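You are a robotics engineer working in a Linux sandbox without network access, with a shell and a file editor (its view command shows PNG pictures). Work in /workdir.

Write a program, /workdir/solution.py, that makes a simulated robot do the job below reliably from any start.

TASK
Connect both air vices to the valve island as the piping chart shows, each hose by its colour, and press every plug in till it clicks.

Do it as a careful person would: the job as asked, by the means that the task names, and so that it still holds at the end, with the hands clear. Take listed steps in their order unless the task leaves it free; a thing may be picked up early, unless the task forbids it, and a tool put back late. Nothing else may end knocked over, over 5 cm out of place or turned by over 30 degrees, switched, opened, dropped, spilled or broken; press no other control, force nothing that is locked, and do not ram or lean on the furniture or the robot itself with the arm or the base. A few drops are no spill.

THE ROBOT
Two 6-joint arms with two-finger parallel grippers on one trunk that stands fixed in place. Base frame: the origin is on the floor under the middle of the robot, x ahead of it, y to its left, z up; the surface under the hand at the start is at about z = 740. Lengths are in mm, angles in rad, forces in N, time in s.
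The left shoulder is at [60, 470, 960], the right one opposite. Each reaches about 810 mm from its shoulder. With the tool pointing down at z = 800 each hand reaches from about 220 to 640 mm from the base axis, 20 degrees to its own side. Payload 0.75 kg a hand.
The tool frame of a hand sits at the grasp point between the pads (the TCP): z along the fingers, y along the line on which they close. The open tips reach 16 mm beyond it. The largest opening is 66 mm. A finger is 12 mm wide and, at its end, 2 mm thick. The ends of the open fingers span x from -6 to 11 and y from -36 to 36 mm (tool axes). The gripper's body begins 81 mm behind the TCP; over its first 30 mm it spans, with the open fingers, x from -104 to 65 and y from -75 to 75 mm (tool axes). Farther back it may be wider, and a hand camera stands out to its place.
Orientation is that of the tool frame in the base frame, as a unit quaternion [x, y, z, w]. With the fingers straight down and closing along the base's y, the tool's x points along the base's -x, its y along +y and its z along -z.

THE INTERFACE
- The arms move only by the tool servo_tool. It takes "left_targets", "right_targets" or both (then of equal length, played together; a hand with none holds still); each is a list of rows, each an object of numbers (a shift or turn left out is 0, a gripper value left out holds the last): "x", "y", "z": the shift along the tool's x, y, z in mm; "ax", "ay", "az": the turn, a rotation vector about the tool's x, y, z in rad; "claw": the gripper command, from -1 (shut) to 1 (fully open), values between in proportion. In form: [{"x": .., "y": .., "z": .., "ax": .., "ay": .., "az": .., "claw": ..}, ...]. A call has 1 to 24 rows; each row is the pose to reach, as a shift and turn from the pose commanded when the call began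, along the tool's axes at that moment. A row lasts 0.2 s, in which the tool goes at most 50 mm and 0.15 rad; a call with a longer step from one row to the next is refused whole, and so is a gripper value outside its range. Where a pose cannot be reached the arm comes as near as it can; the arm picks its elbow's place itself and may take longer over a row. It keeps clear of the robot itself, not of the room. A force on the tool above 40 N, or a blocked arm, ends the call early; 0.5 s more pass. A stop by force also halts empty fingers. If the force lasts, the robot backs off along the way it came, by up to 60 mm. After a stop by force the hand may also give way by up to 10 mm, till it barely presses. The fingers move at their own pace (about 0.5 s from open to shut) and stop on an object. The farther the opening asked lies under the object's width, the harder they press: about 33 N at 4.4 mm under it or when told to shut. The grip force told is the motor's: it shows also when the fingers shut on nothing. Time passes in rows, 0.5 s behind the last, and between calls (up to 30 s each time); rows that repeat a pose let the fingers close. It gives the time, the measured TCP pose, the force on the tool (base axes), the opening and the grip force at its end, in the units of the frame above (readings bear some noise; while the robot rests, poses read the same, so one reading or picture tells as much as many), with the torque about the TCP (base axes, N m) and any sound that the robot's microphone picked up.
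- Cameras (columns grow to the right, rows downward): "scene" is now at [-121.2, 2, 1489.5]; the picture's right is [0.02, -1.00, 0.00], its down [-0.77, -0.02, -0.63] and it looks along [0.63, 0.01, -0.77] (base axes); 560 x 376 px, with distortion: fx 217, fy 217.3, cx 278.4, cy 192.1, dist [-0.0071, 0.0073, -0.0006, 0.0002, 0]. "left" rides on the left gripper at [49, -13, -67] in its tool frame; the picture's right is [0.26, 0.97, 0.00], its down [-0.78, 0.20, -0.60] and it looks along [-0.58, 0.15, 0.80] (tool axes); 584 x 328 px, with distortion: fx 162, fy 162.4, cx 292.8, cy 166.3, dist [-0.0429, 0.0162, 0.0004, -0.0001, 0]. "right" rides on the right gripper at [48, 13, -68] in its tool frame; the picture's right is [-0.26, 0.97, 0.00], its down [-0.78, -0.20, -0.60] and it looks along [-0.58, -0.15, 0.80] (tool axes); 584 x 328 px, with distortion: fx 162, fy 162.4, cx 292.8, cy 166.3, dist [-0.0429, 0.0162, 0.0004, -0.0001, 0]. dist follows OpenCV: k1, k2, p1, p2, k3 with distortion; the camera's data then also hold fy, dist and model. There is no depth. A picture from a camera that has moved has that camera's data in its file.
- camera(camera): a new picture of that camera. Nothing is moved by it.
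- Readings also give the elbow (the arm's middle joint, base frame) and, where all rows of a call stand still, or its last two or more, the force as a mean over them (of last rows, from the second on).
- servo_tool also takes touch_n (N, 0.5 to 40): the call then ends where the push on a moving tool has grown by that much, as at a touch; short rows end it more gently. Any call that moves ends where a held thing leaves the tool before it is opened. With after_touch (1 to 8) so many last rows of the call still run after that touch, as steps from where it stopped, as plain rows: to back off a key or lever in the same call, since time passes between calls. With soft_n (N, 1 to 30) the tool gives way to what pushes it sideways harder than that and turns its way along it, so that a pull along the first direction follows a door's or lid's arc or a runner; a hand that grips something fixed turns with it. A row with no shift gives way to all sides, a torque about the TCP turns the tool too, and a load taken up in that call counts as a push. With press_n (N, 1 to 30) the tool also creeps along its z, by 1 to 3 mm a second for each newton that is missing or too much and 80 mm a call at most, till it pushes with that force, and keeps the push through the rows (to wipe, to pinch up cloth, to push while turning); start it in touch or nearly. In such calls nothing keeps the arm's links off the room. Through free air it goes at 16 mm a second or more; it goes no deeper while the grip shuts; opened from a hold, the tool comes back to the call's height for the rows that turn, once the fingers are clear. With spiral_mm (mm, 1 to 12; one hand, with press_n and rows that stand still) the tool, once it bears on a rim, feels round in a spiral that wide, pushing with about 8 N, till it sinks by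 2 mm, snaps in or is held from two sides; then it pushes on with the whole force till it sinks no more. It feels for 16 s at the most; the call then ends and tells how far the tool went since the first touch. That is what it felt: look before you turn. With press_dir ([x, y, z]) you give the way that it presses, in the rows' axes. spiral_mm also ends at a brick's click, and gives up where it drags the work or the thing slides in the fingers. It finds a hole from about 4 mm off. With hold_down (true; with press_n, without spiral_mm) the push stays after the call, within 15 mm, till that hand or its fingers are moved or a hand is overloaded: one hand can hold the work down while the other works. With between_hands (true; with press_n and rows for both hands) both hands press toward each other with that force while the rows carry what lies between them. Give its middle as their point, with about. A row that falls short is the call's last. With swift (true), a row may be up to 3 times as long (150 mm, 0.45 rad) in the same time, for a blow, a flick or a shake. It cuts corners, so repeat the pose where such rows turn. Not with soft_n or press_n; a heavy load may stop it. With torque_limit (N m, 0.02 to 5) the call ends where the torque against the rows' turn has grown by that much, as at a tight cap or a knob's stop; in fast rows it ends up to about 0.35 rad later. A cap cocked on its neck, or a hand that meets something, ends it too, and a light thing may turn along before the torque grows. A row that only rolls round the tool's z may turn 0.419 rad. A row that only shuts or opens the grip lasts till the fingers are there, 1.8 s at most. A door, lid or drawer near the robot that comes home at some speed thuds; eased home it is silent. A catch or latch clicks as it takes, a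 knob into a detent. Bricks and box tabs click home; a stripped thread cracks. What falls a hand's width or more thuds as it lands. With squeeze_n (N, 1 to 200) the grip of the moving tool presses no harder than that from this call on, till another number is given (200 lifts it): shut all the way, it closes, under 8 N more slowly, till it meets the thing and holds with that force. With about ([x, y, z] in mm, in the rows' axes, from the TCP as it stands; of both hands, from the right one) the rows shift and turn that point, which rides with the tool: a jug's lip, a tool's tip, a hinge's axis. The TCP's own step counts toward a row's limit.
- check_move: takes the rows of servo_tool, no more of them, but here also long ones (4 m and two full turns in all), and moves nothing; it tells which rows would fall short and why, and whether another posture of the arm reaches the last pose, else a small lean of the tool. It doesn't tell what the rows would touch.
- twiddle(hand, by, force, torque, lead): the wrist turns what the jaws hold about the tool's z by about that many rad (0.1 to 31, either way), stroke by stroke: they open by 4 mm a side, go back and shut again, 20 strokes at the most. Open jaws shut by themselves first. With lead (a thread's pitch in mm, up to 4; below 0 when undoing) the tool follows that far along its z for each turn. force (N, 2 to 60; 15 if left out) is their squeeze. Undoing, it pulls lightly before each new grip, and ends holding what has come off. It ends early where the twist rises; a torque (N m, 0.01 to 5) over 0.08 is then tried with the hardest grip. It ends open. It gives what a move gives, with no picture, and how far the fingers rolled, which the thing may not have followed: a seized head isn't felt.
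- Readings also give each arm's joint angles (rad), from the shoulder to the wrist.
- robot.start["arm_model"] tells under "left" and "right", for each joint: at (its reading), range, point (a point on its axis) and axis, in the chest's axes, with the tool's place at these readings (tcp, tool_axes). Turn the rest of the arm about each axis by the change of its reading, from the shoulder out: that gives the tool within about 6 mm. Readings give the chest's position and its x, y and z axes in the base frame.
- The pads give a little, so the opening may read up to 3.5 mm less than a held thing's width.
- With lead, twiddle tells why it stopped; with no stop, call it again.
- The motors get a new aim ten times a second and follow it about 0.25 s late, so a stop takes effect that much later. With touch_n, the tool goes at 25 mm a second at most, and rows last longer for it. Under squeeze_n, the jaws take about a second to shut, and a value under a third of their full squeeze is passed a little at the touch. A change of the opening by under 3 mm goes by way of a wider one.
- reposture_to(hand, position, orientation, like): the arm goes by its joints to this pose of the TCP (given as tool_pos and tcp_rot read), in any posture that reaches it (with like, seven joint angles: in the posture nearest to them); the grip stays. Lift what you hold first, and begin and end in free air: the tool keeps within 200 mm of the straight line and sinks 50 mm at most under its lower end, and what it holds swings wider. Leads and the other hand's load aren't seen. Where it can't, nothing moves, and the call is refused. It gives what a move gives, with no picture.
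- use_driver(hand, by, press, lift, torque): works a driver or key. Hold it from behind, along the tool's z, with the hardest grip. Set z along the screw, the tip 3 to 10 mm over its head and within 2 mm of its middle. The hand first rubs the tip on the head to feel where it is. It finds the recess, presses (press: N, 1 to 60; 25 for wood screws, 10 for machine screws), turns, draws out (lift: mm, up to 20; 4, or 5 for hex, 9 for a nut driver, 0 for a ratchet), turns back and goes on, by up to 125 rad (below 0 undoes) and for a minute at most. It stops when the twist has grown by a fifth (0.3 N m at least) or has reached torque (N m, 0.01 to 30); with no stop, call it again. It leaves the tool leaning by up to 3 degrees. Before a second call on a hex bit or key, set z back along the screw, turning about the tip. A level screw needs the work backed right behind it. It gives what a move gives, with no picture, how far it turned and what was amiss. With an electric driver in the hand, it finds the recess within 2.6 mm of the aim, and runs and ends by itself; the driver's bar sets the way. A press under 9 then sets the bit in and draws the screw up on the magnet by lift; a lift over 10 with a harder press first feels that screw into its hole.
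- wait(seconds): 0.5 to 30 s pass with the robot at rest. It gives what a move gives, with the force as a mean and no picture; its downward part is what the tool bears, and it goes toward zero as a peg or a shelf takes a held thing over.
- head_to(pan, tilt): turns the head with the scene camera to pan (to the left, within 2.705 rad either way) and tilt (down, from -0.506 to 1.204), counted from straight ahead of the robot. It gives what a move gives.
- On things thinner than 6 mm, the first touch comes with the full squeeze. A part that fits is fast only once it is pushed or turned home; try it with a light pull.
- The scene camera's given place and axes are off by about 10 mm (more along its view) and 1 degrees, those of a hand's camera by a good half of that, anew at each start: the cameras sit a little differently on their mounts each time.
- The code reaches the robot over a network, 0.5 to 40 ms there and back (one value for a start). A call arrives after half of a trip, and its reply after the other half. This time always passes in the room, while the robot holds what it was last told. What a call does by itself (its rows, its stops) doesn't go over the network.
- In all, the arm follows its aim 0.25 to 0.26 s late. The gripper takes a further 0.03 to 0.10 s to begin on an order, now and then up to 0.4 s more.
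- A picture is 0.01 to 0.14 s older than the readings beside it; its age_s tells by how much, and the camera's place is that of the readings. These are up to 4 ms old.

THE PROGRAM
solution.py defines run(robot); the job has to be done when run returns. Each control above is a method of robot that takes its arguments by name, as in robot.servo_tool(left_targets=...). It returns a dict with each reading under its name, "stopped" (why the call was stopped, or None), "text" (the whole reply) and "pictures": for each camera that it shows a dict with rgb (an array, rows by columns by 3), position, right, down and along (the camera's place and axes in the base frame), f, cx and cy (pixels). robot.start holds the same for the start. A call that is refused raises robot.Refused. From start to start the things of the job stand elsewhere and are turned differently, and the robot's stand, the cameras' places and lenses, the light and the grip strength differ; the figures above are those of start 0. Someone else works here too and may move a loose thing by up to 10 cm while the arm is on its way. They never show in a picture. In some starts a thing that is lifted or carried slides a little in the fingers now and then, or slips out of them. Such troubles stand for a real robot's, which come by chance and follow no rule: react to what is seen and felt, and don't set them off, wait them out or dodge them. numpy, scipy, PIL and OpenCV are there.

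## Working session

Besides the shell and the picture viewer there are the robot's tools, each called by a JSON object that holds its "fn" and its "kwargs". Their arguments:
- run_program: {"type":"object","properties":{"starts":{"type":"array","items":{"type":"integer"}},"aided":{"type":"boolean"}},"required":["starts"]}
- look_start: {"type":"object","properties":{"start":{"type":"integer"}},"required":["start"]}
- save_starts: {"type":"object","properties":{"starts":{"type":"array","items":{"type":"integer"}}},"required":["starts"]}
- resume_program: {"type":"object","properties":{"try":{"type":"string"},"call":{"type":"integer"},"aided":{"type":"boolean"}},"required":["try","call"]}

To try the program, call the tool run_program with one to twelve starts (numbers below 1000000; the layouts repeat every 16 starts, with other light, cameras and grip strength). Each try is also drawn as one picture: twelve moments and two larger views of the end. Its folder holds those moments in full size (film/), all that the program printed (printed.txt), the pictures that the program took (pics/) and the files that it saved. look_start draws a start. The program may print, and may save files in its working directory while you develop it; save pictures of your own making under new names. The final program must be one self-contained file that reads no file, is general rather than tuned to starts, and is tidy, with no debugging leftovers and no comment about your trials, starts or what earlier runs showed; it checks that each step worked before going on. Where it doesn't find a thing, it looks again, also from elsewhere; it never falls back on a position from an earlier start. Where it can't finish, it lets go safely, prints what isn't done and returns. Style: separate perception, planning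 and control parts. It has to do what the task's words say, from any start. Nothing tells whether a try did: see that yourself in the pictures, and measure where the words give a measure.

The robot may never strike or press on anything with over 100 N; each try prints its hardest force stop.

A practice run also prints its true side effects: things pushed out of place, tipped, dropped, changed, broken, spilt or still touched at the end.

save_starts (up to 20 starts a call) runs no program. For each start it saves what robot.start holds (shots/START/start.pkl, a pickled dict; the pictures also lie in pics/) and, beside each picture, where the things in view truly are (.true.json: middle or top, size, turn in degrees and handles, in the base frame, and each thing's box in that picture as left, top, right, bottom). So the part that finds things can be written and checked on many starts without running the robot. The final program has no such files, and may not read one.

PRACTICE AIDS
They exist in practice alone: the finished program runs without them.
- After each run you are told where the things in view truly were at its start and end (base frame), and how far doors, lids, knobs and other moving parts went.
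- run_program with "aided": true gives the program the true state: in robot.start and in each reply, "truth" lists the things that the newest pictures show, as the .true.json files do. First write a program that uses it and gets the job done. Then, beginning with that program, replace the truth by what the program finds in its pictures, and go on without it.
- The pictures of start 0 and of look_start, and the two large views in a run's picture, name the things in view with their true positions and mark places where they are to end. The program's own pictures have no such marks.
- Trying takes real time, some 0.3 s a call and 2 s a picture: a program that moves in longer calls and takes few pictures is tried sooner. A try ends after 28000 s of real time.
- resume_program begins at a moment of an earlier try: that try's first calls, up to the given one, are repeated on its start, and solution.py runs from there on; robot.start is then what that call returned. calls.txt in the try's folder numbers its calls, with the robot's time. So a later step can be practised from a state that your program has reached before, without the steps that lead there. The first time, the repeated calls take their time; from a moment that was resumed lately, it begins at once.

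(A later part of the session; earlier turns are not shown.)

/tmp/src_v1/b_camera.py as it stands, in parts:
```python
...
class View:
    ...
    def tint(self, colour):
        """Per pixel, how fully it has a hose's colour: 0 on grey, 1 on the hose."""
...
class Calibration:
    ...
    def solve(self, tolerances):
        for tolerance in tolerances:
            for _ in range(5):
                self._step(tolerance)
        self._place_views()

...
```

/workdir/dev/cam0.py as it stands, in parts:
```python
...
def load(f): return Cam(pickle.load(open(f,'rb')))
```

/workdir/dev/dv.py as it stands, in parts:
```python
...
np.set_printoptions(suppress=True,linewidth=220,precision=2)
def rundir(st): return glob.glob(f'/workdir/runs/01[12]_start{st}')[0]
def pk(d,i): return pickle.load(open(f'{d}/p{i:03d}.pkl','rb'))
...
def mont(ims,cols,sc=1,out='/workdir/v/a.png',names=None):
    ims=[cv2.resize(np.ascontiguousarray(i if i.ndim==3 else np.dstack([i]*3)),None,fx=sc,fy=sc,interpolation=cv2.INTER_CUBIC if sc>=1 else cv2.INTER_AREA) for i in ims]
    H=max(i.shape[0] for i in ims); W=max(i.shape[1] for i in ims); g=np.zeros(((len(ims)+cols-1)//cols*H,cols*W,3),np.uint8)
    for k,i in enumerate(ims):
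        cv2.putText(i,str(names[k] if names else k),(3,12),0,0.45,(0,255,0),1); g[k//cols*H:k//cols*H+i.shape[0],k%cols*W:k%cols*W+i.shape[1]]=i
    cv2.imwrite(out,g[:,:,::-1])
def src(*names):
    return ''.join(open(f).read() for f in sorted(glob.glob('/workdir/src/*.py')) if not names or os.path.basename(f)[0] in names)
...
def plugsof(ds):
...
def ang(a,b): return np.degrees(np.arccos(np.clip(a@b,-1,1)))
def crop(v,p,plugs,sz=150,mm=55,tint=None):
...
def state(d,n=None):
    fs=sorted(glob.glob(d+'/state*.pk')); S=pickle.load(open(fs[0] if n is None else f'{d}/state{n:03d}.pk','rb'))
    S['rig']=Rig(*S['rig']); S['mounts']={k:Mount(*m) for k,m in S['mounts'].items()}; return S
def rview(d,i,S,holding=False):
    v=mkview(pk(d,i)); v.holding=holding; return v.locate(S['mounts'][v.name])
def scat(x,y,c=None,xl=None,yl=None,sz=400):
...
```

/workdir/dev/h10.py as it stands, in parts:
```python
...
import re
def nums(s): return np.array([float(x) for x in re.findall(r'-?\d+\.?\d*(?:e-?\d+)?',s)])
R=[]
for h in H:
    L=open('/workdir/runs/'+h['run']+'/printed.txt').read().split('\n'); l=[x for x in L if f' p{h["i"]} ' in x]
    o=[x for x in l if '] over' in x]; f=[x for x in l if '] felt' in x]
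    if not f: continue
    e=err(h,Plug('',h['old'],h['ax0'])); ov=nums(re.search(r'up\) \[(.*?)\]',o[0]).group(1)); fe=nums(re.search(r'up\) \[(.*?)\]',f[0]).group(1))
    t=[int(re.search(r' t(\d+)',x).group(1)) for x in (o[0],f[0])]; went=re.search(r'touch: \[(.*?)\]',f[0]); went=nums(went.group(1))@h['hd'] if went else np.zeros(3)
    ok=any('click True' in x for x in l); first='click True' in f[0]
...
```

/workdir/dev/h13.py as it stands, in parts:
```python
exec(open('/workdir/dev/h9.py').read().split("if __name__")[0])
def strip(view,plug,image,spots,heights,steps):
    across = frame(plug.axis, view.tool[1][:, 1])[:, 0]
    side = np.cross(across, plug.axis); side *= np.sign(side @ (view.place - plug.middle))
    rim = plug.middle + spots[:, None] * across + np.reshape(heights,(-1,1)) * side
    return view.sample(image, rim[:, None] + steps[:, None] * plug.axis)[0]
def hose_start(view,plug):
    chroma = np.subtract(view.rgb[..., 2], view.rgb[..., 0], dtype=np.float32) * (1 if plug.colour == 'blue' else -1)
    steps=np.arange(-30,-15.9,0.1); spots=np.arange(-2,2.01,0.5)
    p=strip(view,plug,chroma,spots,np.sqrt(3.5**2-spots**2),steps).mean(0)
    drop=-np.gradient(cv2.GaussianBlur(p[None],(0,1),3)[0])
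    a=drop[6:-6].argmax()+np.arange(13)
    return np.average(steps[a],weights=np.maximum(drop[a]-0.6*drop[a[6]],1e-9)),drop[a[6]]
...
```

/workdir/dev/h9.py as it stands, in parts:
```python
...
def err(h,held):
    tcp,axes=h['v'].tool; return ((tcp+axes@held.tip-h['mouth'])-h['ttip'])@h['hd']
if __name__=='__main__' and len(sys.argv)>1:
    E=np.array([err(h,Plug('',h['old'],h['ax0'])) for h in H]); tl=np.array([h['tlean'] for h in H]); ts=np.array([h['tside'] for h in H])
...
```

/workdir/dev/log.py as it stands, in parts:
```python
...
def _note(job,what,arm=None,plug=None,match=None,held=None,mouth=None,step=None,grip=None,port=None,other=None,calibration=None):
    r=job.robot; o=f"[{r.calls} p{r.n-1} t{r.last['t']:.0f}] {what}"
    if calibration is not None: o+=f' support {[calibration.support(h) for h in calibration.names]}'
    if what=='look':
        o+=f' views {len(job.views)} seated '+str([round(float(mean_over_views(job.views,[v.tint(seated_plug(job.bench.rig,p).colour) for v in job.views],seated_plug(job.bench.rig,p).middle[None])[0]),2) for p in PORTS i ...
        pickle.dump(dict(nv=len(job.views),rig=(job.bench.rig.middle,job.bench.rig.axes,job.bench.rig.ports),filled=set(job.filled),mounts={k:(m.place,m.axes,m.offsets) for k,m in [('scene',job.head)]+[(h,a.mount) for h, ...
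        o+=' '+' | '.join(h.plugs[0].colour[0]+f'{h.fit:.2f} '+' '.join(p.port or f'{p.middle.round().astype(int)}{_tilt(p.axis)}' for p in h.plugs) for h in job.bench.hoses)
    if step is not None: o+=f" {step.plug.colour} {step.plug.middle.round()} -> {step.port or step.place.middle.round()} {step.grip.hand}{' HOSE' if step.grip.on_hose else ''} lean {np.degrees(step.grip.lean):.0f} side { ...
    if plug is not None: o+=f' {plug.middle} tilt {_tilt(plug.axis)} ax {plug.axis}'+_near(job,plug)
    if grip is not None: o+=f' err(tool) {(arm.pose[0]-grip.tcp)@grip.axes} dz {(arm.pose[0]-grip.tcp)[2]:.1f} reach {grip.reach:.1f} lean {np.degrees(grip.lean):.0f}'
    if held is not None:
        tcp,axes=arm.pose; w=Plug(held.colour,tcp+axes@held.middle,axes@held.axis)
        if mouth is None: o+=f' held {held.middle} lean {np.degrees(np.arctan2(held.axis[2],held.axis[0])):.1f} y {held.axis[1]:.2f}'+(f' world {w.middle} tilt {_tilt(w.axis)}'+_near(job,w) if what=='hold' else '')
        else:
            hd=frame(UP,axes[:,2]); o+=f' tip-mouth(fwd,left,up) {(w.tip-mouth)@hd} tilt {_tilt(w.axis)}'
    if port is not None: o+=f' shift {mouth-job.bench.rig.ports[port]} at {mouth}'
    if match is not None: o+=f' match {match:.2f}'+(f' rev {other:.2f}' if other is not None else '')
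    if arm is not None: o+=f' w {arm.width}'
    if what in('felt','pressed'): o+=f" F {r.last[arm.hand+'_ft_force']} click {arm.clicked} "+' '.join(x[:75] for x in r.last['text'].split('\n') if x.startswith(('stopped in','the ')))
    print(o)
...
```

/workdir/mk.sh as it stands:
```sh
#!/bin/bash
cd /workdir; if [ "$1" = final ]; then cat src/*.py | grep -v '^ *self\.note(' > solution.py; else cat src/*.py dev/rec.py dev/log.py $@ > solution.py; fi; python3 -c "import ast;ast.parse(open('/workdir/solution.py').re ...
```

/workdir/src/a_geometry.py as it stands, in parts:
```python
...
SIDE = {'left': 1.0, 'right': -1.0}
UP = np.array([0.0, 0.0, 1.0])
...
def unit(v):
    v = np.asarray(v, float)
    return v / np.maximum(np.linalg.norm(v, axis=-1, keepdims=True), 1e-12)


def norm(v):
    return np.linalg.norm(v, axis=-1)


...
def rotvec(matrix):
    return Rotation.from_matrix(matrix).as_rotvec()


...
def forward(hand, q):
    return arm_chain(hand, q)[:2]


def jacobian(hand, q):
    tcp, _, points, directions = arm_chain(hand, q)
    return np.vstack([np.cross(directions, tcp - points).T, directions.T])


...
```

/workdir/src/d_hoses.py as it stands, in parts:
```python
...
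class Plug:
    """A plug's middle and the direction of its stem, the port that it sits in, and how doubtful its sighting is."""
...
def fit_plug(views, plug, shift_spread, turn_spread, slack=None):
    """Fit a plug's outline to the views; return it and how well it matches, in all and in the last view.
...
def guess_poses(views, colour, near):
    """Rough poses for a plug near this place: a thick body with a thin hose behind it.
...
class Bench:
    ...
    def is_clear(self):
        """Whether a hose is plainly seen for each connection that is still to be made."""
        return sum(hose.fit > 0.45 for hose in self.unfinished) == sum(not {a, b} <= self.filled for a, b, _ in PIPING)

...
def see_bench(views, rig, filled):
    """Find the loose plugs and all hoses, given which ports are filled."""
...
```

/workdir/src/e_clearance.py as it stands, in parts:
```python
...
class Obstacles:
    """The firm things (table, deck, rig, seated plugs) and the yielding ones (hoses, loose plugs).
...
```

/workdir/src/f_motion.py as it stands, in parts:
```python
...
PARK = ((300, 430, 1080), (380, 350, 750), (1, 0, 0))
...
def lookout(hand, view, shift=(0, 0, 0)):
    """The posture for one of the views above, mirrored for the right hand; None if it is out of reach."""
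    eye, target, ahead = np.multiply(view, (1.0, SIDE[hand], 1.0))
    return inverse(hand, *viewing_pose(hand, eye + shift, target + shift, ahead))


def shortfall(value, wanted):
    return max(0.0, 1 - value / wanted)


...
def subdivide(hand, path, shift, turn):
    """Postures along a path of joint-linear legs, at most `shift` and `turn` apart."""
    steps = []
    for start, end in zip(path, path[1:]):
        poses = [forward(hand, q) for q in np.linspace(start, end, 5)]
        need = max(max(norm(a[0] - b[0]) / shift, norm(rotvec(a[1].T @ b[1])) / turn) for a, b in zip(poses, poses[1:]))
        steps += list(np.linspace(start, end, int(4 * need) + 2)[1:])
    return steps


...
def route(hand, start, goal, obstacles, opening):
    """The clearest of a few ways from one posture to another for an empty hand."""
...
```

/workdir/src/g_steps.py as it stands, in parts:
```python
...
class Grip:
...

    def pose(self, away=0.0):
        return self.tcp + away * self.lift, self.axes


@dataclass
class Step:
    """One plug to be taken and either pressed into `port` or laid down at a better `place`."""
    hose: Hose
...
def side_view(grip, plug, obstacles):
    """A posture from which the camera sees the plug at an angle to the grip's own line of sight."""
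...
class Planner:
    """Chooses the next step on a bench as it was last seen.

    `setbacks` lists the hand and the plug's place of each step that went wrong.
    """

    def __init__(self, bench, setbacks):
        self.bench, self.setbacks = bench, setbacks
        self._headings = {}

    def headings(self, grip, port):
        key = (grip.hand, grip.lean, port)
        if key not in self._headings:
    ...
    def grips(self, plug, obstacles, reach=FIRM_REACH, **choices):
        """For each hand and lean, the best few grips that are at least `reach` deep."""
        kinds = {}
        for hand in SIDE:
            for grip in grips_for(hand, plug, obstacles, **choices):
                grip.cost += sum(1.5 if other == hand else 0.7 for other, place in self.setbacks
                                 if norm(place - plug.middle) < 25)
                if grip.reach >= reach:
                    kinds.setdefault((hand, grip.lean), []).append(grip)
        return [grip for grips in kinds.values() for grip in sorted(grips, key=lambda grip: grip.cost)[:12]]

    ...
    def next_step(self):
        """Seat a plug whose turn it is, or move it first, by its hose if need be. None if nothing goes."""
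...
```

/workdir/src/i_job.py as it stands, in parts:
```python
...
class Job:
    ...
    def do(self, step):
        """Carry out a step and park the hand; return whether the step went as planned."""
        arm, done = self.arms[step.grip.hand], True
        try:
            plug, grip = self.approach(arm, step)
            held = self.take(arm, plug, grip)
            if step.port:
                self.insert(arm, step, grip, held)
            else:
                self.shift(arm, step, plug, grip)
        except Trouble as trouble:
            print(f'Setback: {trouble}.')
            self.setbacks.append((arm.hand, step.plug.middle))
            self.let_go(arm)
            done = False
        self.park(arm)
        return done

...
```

```bash
cd /workdir && cat > dev/h14.py <<'E'
exec(open('/workdir/dev/h13.py').read().split("R=[]")[0])
R=[]
for h in H:
    v=h['v']; tcp,axes=v.tool; pl=Plug(h['colour'],tcp+axes@h['old'],axes@h['ax0'])
    e,st=hose_start(v,pl); side=np.array([np.sin(h['lean']),0,-np.cos(h['lean'])])
    R.append((h['tlean'],np.degrees(h['lean']),e,st,err(h,Plug('',h['old'],h['ax0']))[0],v.opening,h['colour']=='blue',-(h['old']-h['shut'])@side,h['tr'],(h['old']-h['shut'])@h['ax0'],SIDE[v.name]))
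R=np.array(R); ok=(np.abs(R[:,0])<15)
for b in(0,1):
    m=(R[:,6]==b)&(np.abs(R[:,0])<1.5); print('blue',b,m.sum(),'err',R[m,4].mean(),R[m,4].std(),'hose',R[m,2].mean(),R[m,2].std())
def reg(y,X,names,m):
    X=np.column_stack([np.ones(len(y))]+X); w=np.linalg.lstsq(X[m],y[m],rcond=None)[0]; r=y[m]-X[m]@w; print(dict(zip(['1']+names,w.round(2))),'sd',y[m].std().round(2),'->',r.std().round(2),np.percentile(r,[2,10,90,98]))
dd=R[:,7]; hs=R[:,2]+22.4
for y,n in((R[:,4],'fwd'),(R[:,0],'tilt')):
    print(n)
    reg(y,[R[:,6]],['blue'],ok); reg(y,[R[:,6],dd],['blue','dd'],ok); reg(y,[R[:,6],dd,hs],['blue','dd','hs'],ok); reg(y,[R[:,6],dd,hs,R[:,5]-16,R[:,1]-35,R[:,10],R[:,9]],['blue','dd','hs','w','lean','side','slide'],ok)
mont([scat(dd[ok],R[ok,4],R[ok,6]),scat(dd[ok],R[ok,0],R[ok,5]),scat(dd[ok],(dd-R[:,4])[ok],R[ok,5])],3)
E
python3 dev/h14.py
```

```text
blue 0 87 err -0.1489185606789649 1.1577482413975617 hose -22.331652633242676 0.41260597128166543
blue 1 67 err 0.6414592870901078 1.4407168571192654 hose -22.613032906671286 0.41897751163315206
fwd
{'1': np.float64(-0.18), 'blue': np.float64(1.24)} sd 2.06 -> 1.97 [-4.25 -2.19  1.98  5.03]
{'1': np.float64(-0.31), 'blue': np.float64(1.15), 'dd': np.float64(0.13)} sd 2.06 -> 1.96 [-4.64 -2.23  1.73  5.08]
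{'1': np.float64(-0.23), 'blue': np.float64(1.1), 'dd': np.float64(0.09), 'hs': np.float64(-0.17)} sd 2.06 -> 1.95 [-4.69 -2.23  1.69  5.13]
{'1': np.float64(0.07), 'blue': np.float64(1.01), 'dd': np.float64(0.14), 'hs': np.float64(-0.14), 'w': np.float64(0.15), 'lean': np.float64(0.09), 'side': np.float64(0.56), 'slide': np.float64(0.62)} sd 2.06 -> 1.73 [-3.16 -2.02  2.16  4.41]
tilt
{'1': np.float64(-0.63), 'blue': np.float64(-0.44)} sd 2.97 -> 2.96 [-8.32 -3.64  2.19  7.84]
{'1': np.float64(-1.3), 'blue': np.float64(-0.92), 'dd': np.float64(0.66)} sd 2.97 -> 2.76 [-9.08 -3.6   2.51  6.21]
{'1': np.float64(-0.11), 'blue': np.float64(-1.62), 'dd': np.float64(0.02), 'hs': np.float64(-2.94)} sd 2.97 -> 2.58 [-7.82 -2.52  2.67  5.31]
{'1': np.float64(-0.3), 'blue': np.float64(-1.48), 'dd': np.float64(-0.02), 'hs': np.float64(-3.03), 'w': np.float64(-0.21), 'lean': np.float64(-0.04), 'side': np.float64(-0.59), 'slide': np.float64(-0.72)} sd 2.97 -> 2.43 [-6.82 -2.53  2.38  4.02]
```

View /workdir/v/a.png

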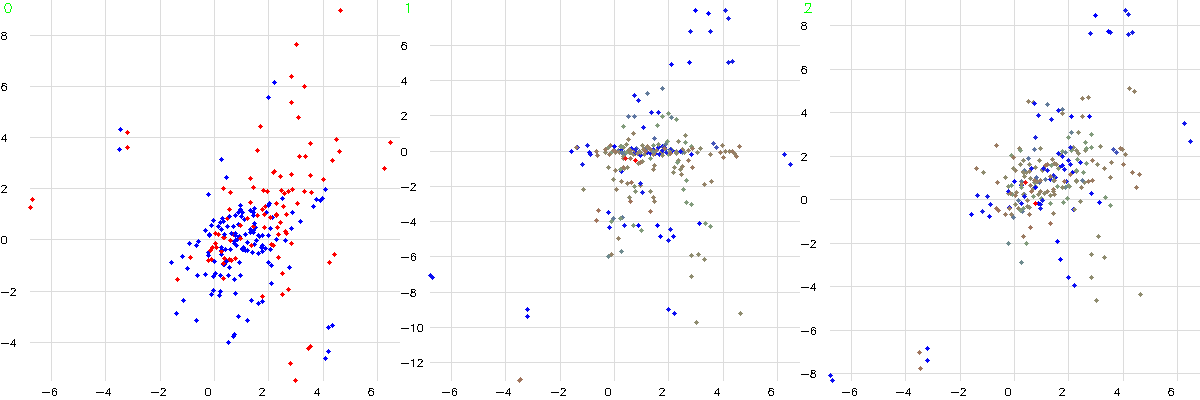

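```bash
cd /workdir && cat > dev/h15.py <<'E'
exec(open('/workdir/dev/h9.py').read().split("if __name__")[0])
import re
def nums(s): return np.array([float(x) for x in re.findall(r'-?\d+\.?\d*(?:e-?\d+)?',s)])
R=[];X=[];Y=[]
for h in H:
    L=open('/workdir/runs/'+h['run']+'/printed.txt').read().split('\n'); l=[x for x in L if f' p{h["i"]} ' in x]
    o=[x for x in l if '] over' in x]; f=[x for x in l if '] felt' in x]
    if not f: continue
    ov=nums(re.search(r'up\) \[(.*?)\]',o[0]).group(1)); fe=nums(re.search(r'up\) \[(.*?)\]',f[0]).group(1))
    went=re.search(r'touch: \[(.*?)\]',f[0])
    if not went: continue
    went=nums(went.group(1))@h['hd']; d=fe-went-ov
    v=h['v']; q=v.q+h['mount'][2]; J=jacobian(v.name,q); W=J*np.repeat([1,300],3)[:,None]; rates=W.T@np.linalg.solve(W@W.T+25*np.eye(6),np.r_[-UP,0,0,0])
    R.append(np.r_[d,SIDE[v.name],h['port'][2],np.degrees(np.arctan2(*h['hd'][1::-1,0])),(fe-went)[2],fe[:2],ov]); X.append(h['hd'].T@J[:3]*np.sign(rates)); Y.append(np.r_[q,rates*100])
R=np.array(R);X=np.array(X);Y=np.array(Y)
print(len(R),'drift',R[:,:3].mean(0),R[:,:3].std(0),'over',R[:,-3:].mean(0),R[:,-3:].std(0))
for s in(1,-1):
  for z in(801,823):
    m=(R[:,3]==s)&(R[:,4]==z); print(s,z,m.sum(),R[m,:3].mean(0),R[m,:3].std(0),'touch z',R[m,6].mean(),R[m,6].std())
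A=np.vstack([X[:,0],X[:,1]]); y=np.r_[R[:,0],R[:,1]]; w=np.linalg.lstsq(A,y,rcond=None)[0]; print(np.degrees(w),(R[:,0]-X[:,0]@w).std(),(R[:,1]-X[:,1]@w).std())
print(Y.mean(0),Y.std(0))
mont([scat(R[:,6],R[:,0],R[:,3]),scat(R[:,5],R[:,1],R[:,3]),scat(Y[:,2],R[:,0],R[:,3])],3)
E
python3 dev/h15.py
```

```text
129 drift [ 1.25 -0.12 -9.19] [1.04 0.9  3.71] over [-0.01 -0.01  6.01] [0.55 0.66 0.67]
1 801 33 [ 1.13 -0.46 -9.87] [0.95 0.7  3.29] touch z -3.745454545454545 3.239583859273783
1 823 40 [ 1.04 -0.3  -9.72] [1.08 0.71 4.68] touch z -3.7622500000000003 4.659455701849734
-1 801 17 [ 1.3   0.42 -8.7 ] [0.73 1.29 2.53] touch z -2.524117647058824 2.472798031341466
-1 823 39 [ 1.56  0.11 -8.28] [1.11 0.85 3.07] touch z -2.386923076923077 3.039867704481481
[-0.04 -0.52  0.16  0.39  0.04  0.  ] 0.8024566165005704 0.8971284047631443
[ 0.63  0.61  1.72 -0.55  0.71  0.74  0.    0.24  0.01 -0.05  0.02  0.08] [0.35 0.2  0.38 1.56 0.13 2.03 0.   0.04 0.02 0.29 0.08 0.37]
```

View /workdir/v/a.png

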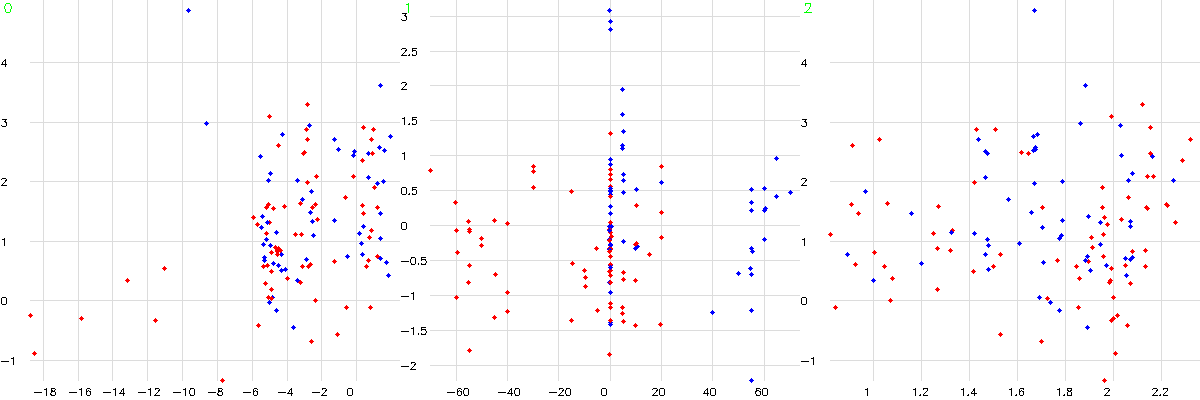

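```bash
cd /workdir && cat dev/x4.py; grep -n -B3 -A1 "refused" runs/017_start4/printed.txt | cut -c1-260 | head -24; cat > dev/h16.py <<'E'
exec(open('/workdir/dev/h13.py').read().split("R=[]")[0])
R=[]
for h in H:
    v=h['v']; tcp,axes=v.tool; pl=Plug(h['colour'],tcp+axes@h['old'],axes@h['ax0']); side=np.array([np.sin(h['lean']),0,-np.cos(h['lean'])])
    t=v.tint(h['colour']); sp=np.arange(-1.5,1.6,0.5)
    col=strip(v,pl,t,sp,0*sp+3.5,np.arange(-19.5,-16.4,0.5)).mean(); hose=strip(v,pl,t,np.arange(-3,3.1,1),np.full(7,3),np.arange(-27,-24.9,0.5)).max(0).mean()
    stem=strip(v,pl,t,sp,0*sp+3,np.arange(15,18,0.5)).mean()
    R.append((h['tlean'],col,hose,stem,-(h['old']-h['shut'])@side,(h['old']-h['shut'])@h['ax0']))
R=np.array(R)
mont([scat(R[:,0],R[:,k]) for k in range(1,6)],3)
E
python3 dev/h16.py
```

```text
exec(open('/workdir/dev/dv.py').read()); exec(src('a','b','c','d','e','f','g'))
d='/workdir/runs/013_start2'
for n in (34,47,63,76,92,105,118):
    t0=time.time(); S=state(d,n); vs=[rview(d,j,S) for j in range(n-9,n)]; b=see_bench(vs,S['rig'],S['filled']); t1=time.time()
    P=Planner(b,[]); print(n,b.is_clear(),[shows_plug(vs,b.rig,p) for p in PORTS])
    for h in b.hoses:
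        print('   ',h.plugs[0].colour,round(h.fit,2),[(p.port or (p.middle.round(),p.axis,P.turn(h,p,o))) for p,o in (h.plugs,h.plugs[::-1])])
    s=P.next_step(); print('  =>',s and (s.plug.middle.round(),s.port or s.place.middle.round(),round(s.cost,1),s.grip.hand,s.grip.on_hose,s.grip.tcp.round(),s.grip.side),round(t1-t0,1),round(time.time()-t1,1))
78-A blue plug has clicked into CLAMP 1.
79-[385 p117 t635] look views 9 seated [0.87, 0.89, 0.64, 0.9, 0.89] b0.64 CLAMP 1 [363  68 755]52 | b0.69 CLAMP 2 A2 | y0.76 [ 234 -107  748]90 [273 316 748]90 | y0.63 OPEN 1 B1
80-[385 p117 t635] step blue [363.  68. 755.] -> A1 left lean 25 side [-0.61 -0.15  0.77] w 34.0 reach 11.0 heading 0 cost 2.9
81:Setback: a move of the left arm was refused: row 1 steps farther than a row can; nothing moved.
82-[436 p134 t694] look views 17 seated [0.91, 0.93, 0.77, 0.92, 0.95] b0.73 CLAMP 1 [363  69 755]52 | b0.79 CLAMP 2 A2 | y0.76 [ 235 -107  748]90 [273 317 748]90 | y0.71 OPEN 1 B1
83-[436 p134 t694] step blue [363.  69. 755.] -> A1 left lean 25 side [-0.62 -0.15  0.77] w 34.0 reach 11.0 heading 0 cost 4.4
84:Setback: a move of the left arm was refused: row 1 steps farther than a row can; nothing moved.
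85-[487 p151 t758] look views 17 seated [0.92, 0.93, 0.76, 0.92, 0.94] b0.74 CLAMP 1 [364  69 755]52 | b0.79 CLAMP 2 A2 | y0.75 [ 235 -107  748]90 [273 316 748]90 | y0.72 OPEN 1 B1
86-[487 p151 t758] step blue [364.  69. 755.] -> A1 left lean 25 side [-0.62 -0.16  0.77] w 34.0 reach 11.0 heading 0 cost 5.9
87:Setback: a move of the left arm was refused: row 1 steps farther than a row can; nothing moved.
88-[538 p168 t823] look views 17 seated [0.91, 0.93, 0.77, 0.93, 0.94] b0.73 CLAMP 1 [363  69 755]52 | b0.79 A2 CLAMP 2 | y0.76 [ 235 -107  748]90 [273 316 748]90 | y0.73 B1 OPEN 1
89-[538 p168 t823] step blue [363.  69. 755.] -> A1 left lean 25 side [-0.62 -0.16  0.77] w 34.0 reach 11.0 heading 0 cost 7.4
90:Setback: a move of the left arm was refused: row 1 steps farther than a row can; nothing moved.
91-[589 p185 t889] look views 17 seated [0.92, 0.93, 0.76, 0.91, 0.94] b0.72 CLAMP 1 [364  69 755]52 | b0.78 A2 CLAMP 2 | y0.74 [273 316 748]90 [ 235 -107  748]90 | y0.72 OPEN 1 B1
92-[589 p185 t889] step blue [364.  69. 755.] -> A1 left lean 25 side [-0.62 -0.16  0.77] w 34.0 reach 11.0 heading 0 cost 8.9
93:Setback: a move of the left arm was refused: row 1 steps farther than a row can; nothing moved.
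94-[640 p202 t954] look views 17 seated [0.91, 0.93, 0.78, 0.93, 0.94] b0.72 CLAMP 1 [363  69 755]52 | b0.77 CLAMP 2 A2 | y0.75 [ 235 -107  748]90 [273 317 748]90 | y0.73 B1 OPEN 1
95-[640 p202 t954] step blue [363.  69. 755.] -> A1 left lean 25 side [-0.62 -0.15  0.77] w 34.0 reach 11.0 heading 0 cost 10.4
96:Setback: a move of the left arm was refused: row 1 steps farther than a row can; nothing moved.
97-[691 p219 t1020] look views 17 seated [0.91, 0.94, 0.77, 0.92, 0.95] b0.73 CLAMP 1 [364  69 755]52 | b0.79 A2 CLAMP 2 | y0.75 [ 235 -107  748]90 [273 317 748]90 | y0.72 OPEN 1 B1
98-[691 p219 t1020] step blue [364.  69. 755.] -> A1 left lean 25 side [-0.62 -0.16  0.77] w 34.0 reach 11.0 heading 0 cost 11.9
99:Setback: a move of the left arm was refused: row 1 steps farther than a row can; nothing moved.
100-[742 p236 t1085] look views 17 seated [0.92, 0.93, 0.77, 0.92, 0.95] b0.73 CLAMP 1 [363  69 755]52 | b0.80 CLAMP 2 A2 | y0.75 [ 235 -107  748]90 [273 316 748]90 | y0.72 B1 OPEN 1
101-[742 p236 t1085] step blue [363.  69. 755.] -> A1 left lean 25 side [-0.62 -0.15  0.77] w 34.0 reach 11.0 heading 0 cost 13.4
```

View /workdir/v/a.png

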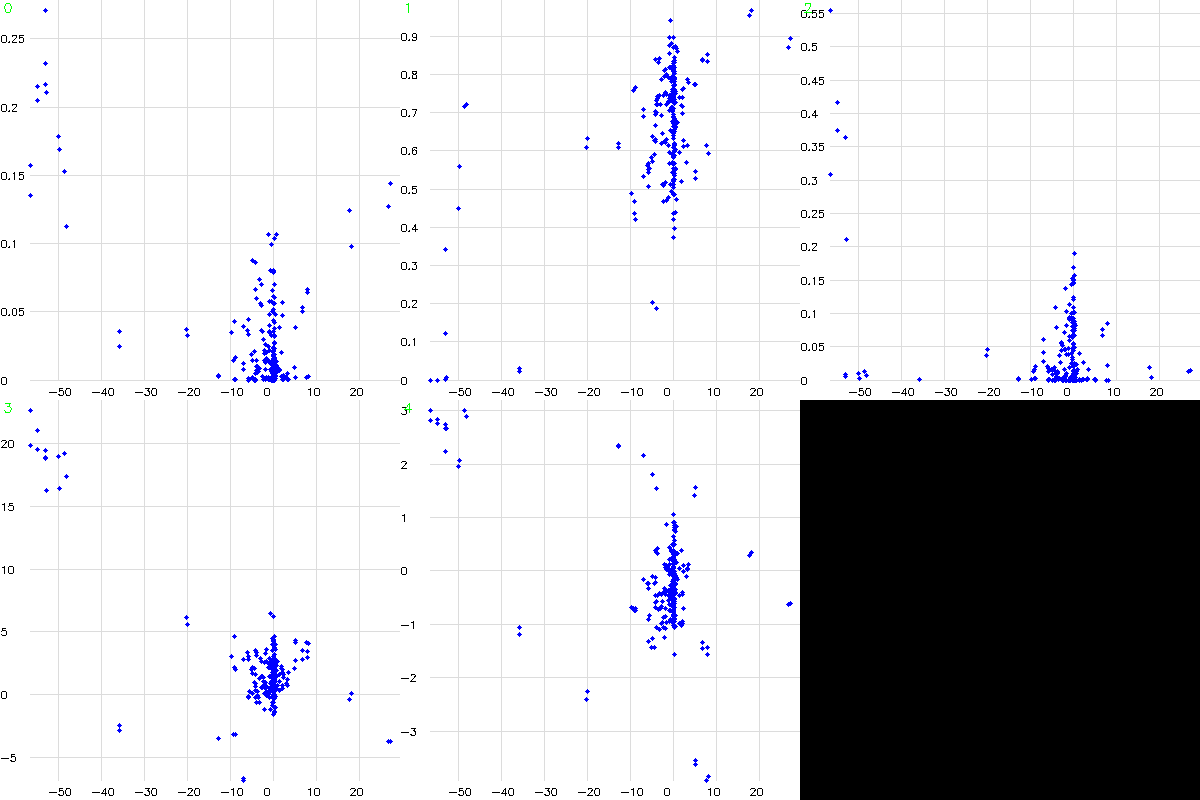

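```bash
cd /workdir && cat > dev/x7.py <<'E'
exec(open('/workdir/dev/dv.py').read()); exec(src('a','b','c','d','e','f','g'))
d='/workdir/runs/017_start4'; n=118
S=state(d,n); vs=[rview(d,j,S) for j in range(n-S['nv'],n)]; b=see_bench(vs,S['rig'],S['filled']); s=Planner(b,[]).next_step()
h=s.grip.hand; O=Obstacles(b); q0=lookout(h,PARK); g=side_view(s.grip,s.plug,O); r=route(h,q0,g,O,66); off=S['mounts'][h].offsets
print(q0,r)
st=[q0-off]+subdivide(h,[q-off for q in [q0]+r],40,0.13); P=[forward(h,q) for q in st]
print([(round(norm(a[0]-b[0])),round(norm(rotvec(a[1].T@b[1])),3)) for a,b in zip(P,P[1:])])
E
python3 dev/x7.py; sed -n 380,392p runs/017_start4/calls.txt | cut -c1-200
```

```text
[-0.08 -0.22  2.02  0.39  1.36 -0.16] [array([ 0.91,  0.44,  2.33,  2.9 ,  0.48, -1.97])]
[(38, np.float64(0.152)), (36, np.float64(0.14)), (34, np.float64(0.128)), (31, np.float64(0.115)), (29, np.float64(0.102)), (26, np.float64(0.089)), (24, np.float64(0.076)), (22, np.float64(0.065)), (20, np.float64(0.055)), (19, np.float64(0.047)), (18, np.float64(0.043)), (19, np.float64(0.043)), (20, np.float64(0.047)), (22, np.float64(0.053)), (24, np.float64(0.06)), (26, np.float64(0.068)), (28, np.float64(0.076)), (29, np.float64(0.083)), (31, np.float64(0.089))]
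380 628.9 s camera
381 631.0 s servo_tool
382 631.0 s camera
383 632.7 s servo_tool
384 632.7 s camera
385 635.1 s servo_tool
386 642.3 s servo_tool
387 643.4 s servo_tool
388 644.5 s servo_tool
389 645.5 s servo_tool
390 646.4 s servo_tool
391 647.1 s reposture_to
392 648.2 s servo_tool
```

```bash
cd /workdir && python3 - <<'E'
import re
def sub(f,a,b):
    s=open(f).read(); assert s.count(a)==1,(f,a,s.count(a)); open(f,'w').write(s.replace(a,b))
sub('src/f_motion.py','''        poses = [forward(hand, q) for q in np.linspace(start, end, 5)]
        need = max(max(norm(a[0] - b[0]) / shift, norm(rotvec(a[1].T @ b[1])) / turn) for a, b in zip(poses, poses[1:]))
        steps += list(np.linspace(start, end, int(4 * need) + 2)[1:])
''','''        count, excess = 1, np.abs(end - start).max() / (2 * turn)
        while True:
            count = int(count * excess) + 1
            leg = np.linspace(start, end, count + 1)
            places, axes = (np.array(part) for part in zip(*(forward(hand, q) for q in leg)))
            excess = max(norm(np.diff(places, axis=0)).max() / shift,
                         norm(rotvec(axes[:-1].transpose(0, 2, 1) @ axes[1:])).max() / turn)
            if excess <= 1:
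                break
        steps += list(leg[1:])
''')
sub('src/g_steps.py','''    `setbacks` lists the hand and the plug's place of each step that went wrong.
''','''    `setbacks` lists the steps that went wrong; the like of them is then tried less readily.
''')
sub('src/g_steps.py','''                grip.cost += sum(1.5 if other == hand else 0.7 for other, place in self.setbacks
                                 if norm(place - plug.middle) < 25)
''','''                grip.cost += sum(0.7 + 2.5 * grip.likeness(step.grip) for step in self.setbacks
                                 if norm(step.grip.tcp - grip.tcp) < 35)
''')
sub('src/g_steps.py','''    def pose(self, away=0.0):
        return self.tcp + away * self.lift, self.axes
''','''    def pose(self, away=0.0):
        return self.tcp + away * self.lift, self.axes

    def likeness(self, other):
        """1 for the same grip, less for one that is turned, 0 for one of the other hand."""
        return (self.hand == other.hand) * (0.3 + 0.7 * shortfall(norm(rotvec(self.axes @ other.axes.T)), 0.6))
''')
sub('src/i_job.py','self.setbacks.append((arm.hand, step.plug.middle))','self.setbacks.append(step)')
sub('dev/log.py',',setbacks=job.setbacks','')
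E
python3 dev/x7.py; grep -n " p7[0-9] \| p6[0-9] " runs/017_start15/printed.txt | cut -c1-250; ls runs/017_start15/state*
```

```text
[-0.08 -0.22  2.02  0.39  1.36 -0.16] [array([ 0.91,  0.44,  2.33,  2.9 ,  0.48, -1.97])]
[(31, np.float64(0.127)), (30, np.float64(0.118)), (28, np.float64(0.11)), (27, np.float64(0.101)), (25, np.float64(0.092)), (24, np.float64(0.084)), (22, np.float64(0.075)), (20, np.float64(0.066)), (19, np.float64(0.058)), (17, np.float64(0.05)), (16, np.float64(0.044)), (15, np.float64(0.039)), (15, np.float64(0.036)), (15, np.float64(0.035)), (16, np.float64(0.037)), (17, np.float64(0.04)), (18, np.float64(0.044)), (19, np.float64(0.05)), (21, np.float64(0.055)), (22, np.float64(0.06)), (23, np.float64(0.065)), (25, np.float64(0.07)), (26, np.float64(0.074))]
32:[178 p60 t292] aim [ 321.64 -212.85  747.28] tilt 90 ax [ 0.01 -1.   -0.  ] true[ 327. -214.  748.] tilt 90 match 0.85 rev 0.68
33:[181 p61 t296] aim [ 321.91 -212.81  747.72] tilt 90 ax [ 0.02 -1.   -0.  ] true[ 327. -214.  748.] tilt 90 match 0.88 rev 0.73
34:[184 p61 t302] down err(tool) [-0.58 -0.63  1.75] dz -1.8 reach 7.9 lean 35 w 34.4
35:[185 p61 t304] shut held [3.22 0.   9.94] lean 35.0 y 0.00 w 17.2
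36:[191 p62 t317] hold held [3.86 0.   8.66] lean 35.0 y 0.00 world [ 503.45 -176.64  875.01] tilt 0 true[ 510. -175.  874.] tilt 2 match 0.77 w 17.2
37:[193 p63 t320] hold held [ 3.61 -0.    9.43] lean 35.0 y 0.00 world [ 505.26 -171.14  862.66] tilt 0 true[ 512. -171.  862.] tilt 2 match 0.77 w 17.2
38:[193 p63 t320] mouth shift [-0.61 -0.31 -0.11] at [ 504.25 -173.94  822.89]
39:[199 p63 t332] over tip-mouth(fwd,left,up) [-0.47 -0.33  6.51] tilt 0 w 17.2
40:[200 p63 t344] felt tip-mouth(fwd,left,up) [-0.44  0.74 -7.93] tilt 2 w 17.2 F [1.6, 0.9, -2.1] click False the right tool went since the first touch: [-0.4, -0.6, -7.4] stopped in row 4 (right hand): it sank and bears again, or is held from two
42:[202 p63 t346] pressed tip-mouth(fwd,left,up) [ -0.72   0.37 -10.55] tilt 2 w 17.2 F [5.1, 3.8, 13.8] click True 
44:[228 p72 t376] look views 9 seated [0.87, 0.89, 0.91] b0.59 [312  13 751]44 [375 433 748]90 | b0.71 A2 CLAMP 2 | y0.76 OPEN 2 [320  43 761]42 | y0.63 [418 364 748]90 [418 -61 748]90
45:[228 p72 t376] step blue [312.  13. 751.] -> A1 left lean 35 side [-0.33 -0.68  0.66] w 34.0 reach 10.8 heading 0 cost 2.5
46:[230 p73 t388] aim [311.81  12.34 751.43] tilt 44 ax [ 0.05 -0.69 -0.72] true[321.  13. 748.] tilt 90 match 0.65 rev 0.63
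47:[233 p74 t392] aim [311.56   9.98 754.47] tilt 44 ax [ 0.03 -0.69 -0.72] true[321.  13. 748.] tilt 90 match 0.70 rev 0.67
48:[236 p74 t398] down err(tool) [-1.27  0.02 -0.32] dz 0.6 reach 11.0 lean 35 w 34.0
49:[237 p74 t400] shut held [6.01 0.   8.9 ] lean 34.9 y 0.00 w 15.3
50:[243 p75 t412] hold held [-2.51 -0.   26.35] lean 34.9 y 0.00 world [520.49 190.   850.44] tilt 0 true[517. 188. 852.] tilt 49 match 0.64 w 15.3
51:[245 p76 t414] hold held [-1.58 -0.   24.83] lean 34.9 y 0.00 world [501.87 190.84 839.48] tilt 0 true[500. 189. 841.] tilt 48 match 0.57 w 15.3
52:[245 p76 t414] mouth shift [-0.97  0.25 -0.31] at [501.48 190.35 800.69]
53:[251 p76 t427] over tip-mouth(fwd,left,up) [-0.63  0.82  5.84] tilt 0 w 15.3
54:[252 p76 t442] felt tip-mouth(fwd,left,up) [-12.21   4.64 -22.65] tilt 2 w 14.9 F [-2.7, -0.6, 2.8] click False the left tool went since the first touch: [-12.1, 4.1, -11.6] stopped in row 4 (left hand): it sank and bears again, or is held from tw
55:[256 p77 t447] hold held [-2.49  0.   25.87] lean 34.9 y 0.00 world [502.38 189.96 853.75] tilt 0 true[499. 188. 855.] tilt 53 match 0.58 w 14.9
56:[258 p78 t449] hold held [-2.92 -0.   26.36] lean 34.9 y 0.00 world [501.9  190.24 837.78] tilt 0 true[498. 189. 839.] tilt 53 match 0.58 w 14.9
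57:[258 p78 t449] mouth shift [-1.38 -0.01 -0.06] at [501.06 190.09 800.94]
58:[259 p78 t451] over tip-mouth(fwd,left,up) [ 0.4  -0.18  6.34] tilt 0 w 14.9
59:[260 p78 t467] felt tip-mouth(fwd,left,up) [ -8.97  -1.14 -21.79] tilt 2 w 14.9 F [-1.8, -0.1, 1.4] click False the left tool went since the first touch: [-9.7, 0.4, -8.6] stopped in row 4 (left hand): it sank and bears again, or is held from two 
60:[263 p79 t470] hold held [-3.23 -0.   25.55] lean 34.9 y 0.00 world [501.62 190.74 854.54] tilt 0 true[498. 189. 855.] tilt 50 match 0.58 w 14.9
runs/017_start15/state034.pk
runs/017_start15/state047.pk
runs/017_start15/state060.pk
runs/017_start15/state073.pk
runs/017_start15/state098.pk
runs/017_start15/state107.pk
runs/017_start15/state120.pk
runs/017_start15/state133.pk
runs/017_start15/state151.pk
runs/017_start15/state164.pk
runs/017_start15/state177.pk
runs/017_start15/state190.pk
```

```bash
cd /workdir && cat > dev/x8.py <<'E'
exec(open('/workdir/dev/dv.py').read()); exec(src('a','b','c','d','e','f','g'))
d='/workdir/runs/017_start15'; n=73
S=state(d,n); vs=[rview(d,j,S) for j in range(n-S['nv'],n+2)]
pl=Plug('blue',np.array([311.8,12.3,751.4]),unit([0.05,-0.69,-0.72]))
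mont([crop(v,pl.middle,[(pl,(255,0,0))],sz=300,mm=60) for v in vs],4)
for g in guess_poses(vs[:9],'blue',pl.middle): print(g,fit_plug(vs[:9],g,4*np.eye(3),0.15*np.eye(3)))
print([p for p in plugsof([pk(d,j) for j in range(n-9,n)])])
E
python3 dev/x8.py
```

```text
Plug(colour='blue', middle=array([307.8,  12.3, 751.4]), axis=array([-0.09, -0.75, -0.66]), port=None, doubt=0.0) (Plug(colour='blue', middle=array([311.61,  12.44, 751.4 ]), axis=array([ 0.03, -0.71, -0.71]), port=None, doubt=0.0), np.float64(0.6645722340012233), np.float64(0.0))
Plug(colour='blue', middle=array([307.8,  16.3, 755.4]), axis=array([-0.08,  0.91, -0.42]), port=None, doubt=0.0) (Plug(colour='blue', middle=array([311.7 ,  14.73, 752.04]), axis=array([ 0.  ,  0.85, -0.53]), port=None, doubt=0.0), np.float64(0.655505607495486), np.float64(0.0))
[('blue', array([385., 433., 748.]), array([0.26, 0.96, 0.  ])), ('blue', array([321.,  13., 748.]), array([-0.04, -1.  ,  0.  ])), ('yellow', array([327.,  42., 763.]), array([-0.6 ,  0.21, -0.77])), ('yellow', array([ 510., -175.,  835.]), array([ 0.,  0., -1.])), ('blue', array([510., -95., 835.]), array([ 0.04, -0.04, -1.  ])), ('yellow', array([427., 363., 748.]), array([0.09, 1.  , 0.  ])), ('yellow', array([426., -62., 748.]), array([ 0.09, -1.  ,  0.  ]))]
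```

View /workdir/v/a.png

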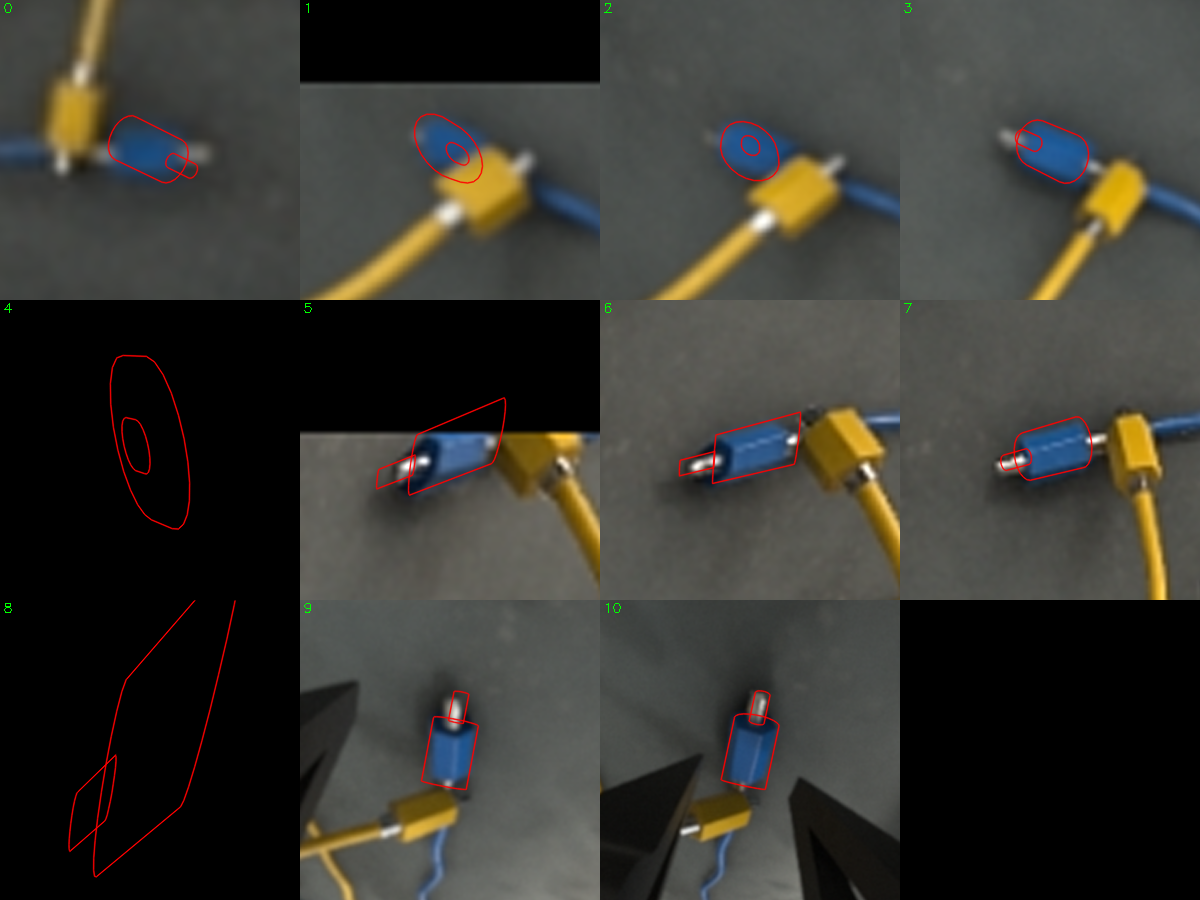

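```bash
cd /workdir && cat > dev/x9.py <<'E'
# perception over all saved states: python x9.py out part nparts globs
exec(open('/workdir/dev/dv.py').read()); exec(src('a','b','c','d'))
cv2.setNumThreads(1)
out,part,np_=sys.argv[1],int(sys.argv[2]),int(sys.argv[3]); R=[]
ds=sum((sorted(glob.glob('/workdir/runs/'+g)) for g in sys.argv[4:]),[])[part::np_]
for d in ds:
    for f in sorted(glob.glob(d+'/state*.pk')):
        n=int(f[-6:-3]); S=state(d,n)
        if len(S['filled'])==8: continue
        nv=S.get('nv',9); vs=[rview(d,j,S) for j in range(n-nv,n)]; T=plugsof([v.d for v in vs]); b=see_bench(vs,S['rig'],S['filled'])
        for p in b.plugs:
            if p.port: continue
            c=[t for t in T if t[0]==p.colour]
            if not c: continue
            t=min(c,key=lambda t:norm(t[1]-p.middle)); R.append((d.split('/')[-1],n,p.colour,p.middle,p.axis,t[1],t[2],p.doubt))
        if not b.is_clear(): print('unclear',d,n)
pickle.dump(R,open(f'/tmp/{out}{part}.pk','wb'))
E
cat > dev/x10.py <<'E'
exec(open('/workdir/dev/dv.py').read())
R=sum((pickle.load(open(f,'rb')) for f in sorted(glob.glob(f'/tmp/{sys.argv[1]}[0-9].pk'))),[])
A=np.array([ang(r[4],r[6]) for r in R]); D=np.array([np.linalg.norm(r[3]-r[5]) for r in R]); print(len(R),np.percentile(A[D<22],[50,75,90,97]))
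for r,a,d in zip(R,A,D):
    if a>14 or d>22: print(*r[:3],r[3].round(),r[4],r[5],r[6],round(a),round(r[7],2))
E
export OMP_NUM_THREADS=1 OPENBLAS_NUM_THREADS=1; time (python3 dev/x9.py old 0 2 '014_*' '017_*' & python3 dev/x9.py old 1 2 '014_*' '017_*'; wait); python3 dev/x10.py old
```

```text
Still running in the background as job /tmp/bash_jobs.1000/fb4f5cfa9e5e (pid 5760).
```

```bash
cat /tmp/bash_jobs.1000/fb4f5cfa9e5e/stdout /tmp/bash_jobs.1000/fb4f5cfa9e5e/stderr
```

```text
699 [1.28 2.12 3.04 4.31]
017_start15 73 blue [312.  13. 751.] [ 0.03 -0.7  -0.71] [321.  13. 748.] [-0.04 -1.    0.  ] 46 0.09
017_start3 34 blue [ 214. -141.  753.] [-0.22 -0.94  0.26] [ 212. -139.  748.] [-0.26 -0.96  0.  ] 15 0.02
017_start3 60 blue [ 214. -141.  752.] [-0.22 -0.94  0.26] [ 212. -139.  748.] [-0.26 -0.96  0.  ] 15 0.02
017_start8 82 yellow [412. 122. 751.] [0.93 0.31 0.2 ] [410. 120. 752.] [0.97 0.04 0.22] 16 0.07
017_start8 95 yellow [ 297. -222.  757.] [-1.    0.03  0.07] [ 290. -227.  760.] [-0.69  0.22  0.69] 42 0.05

real	11m26.344s
user	20m11.814s
sys	0m31.366s
```

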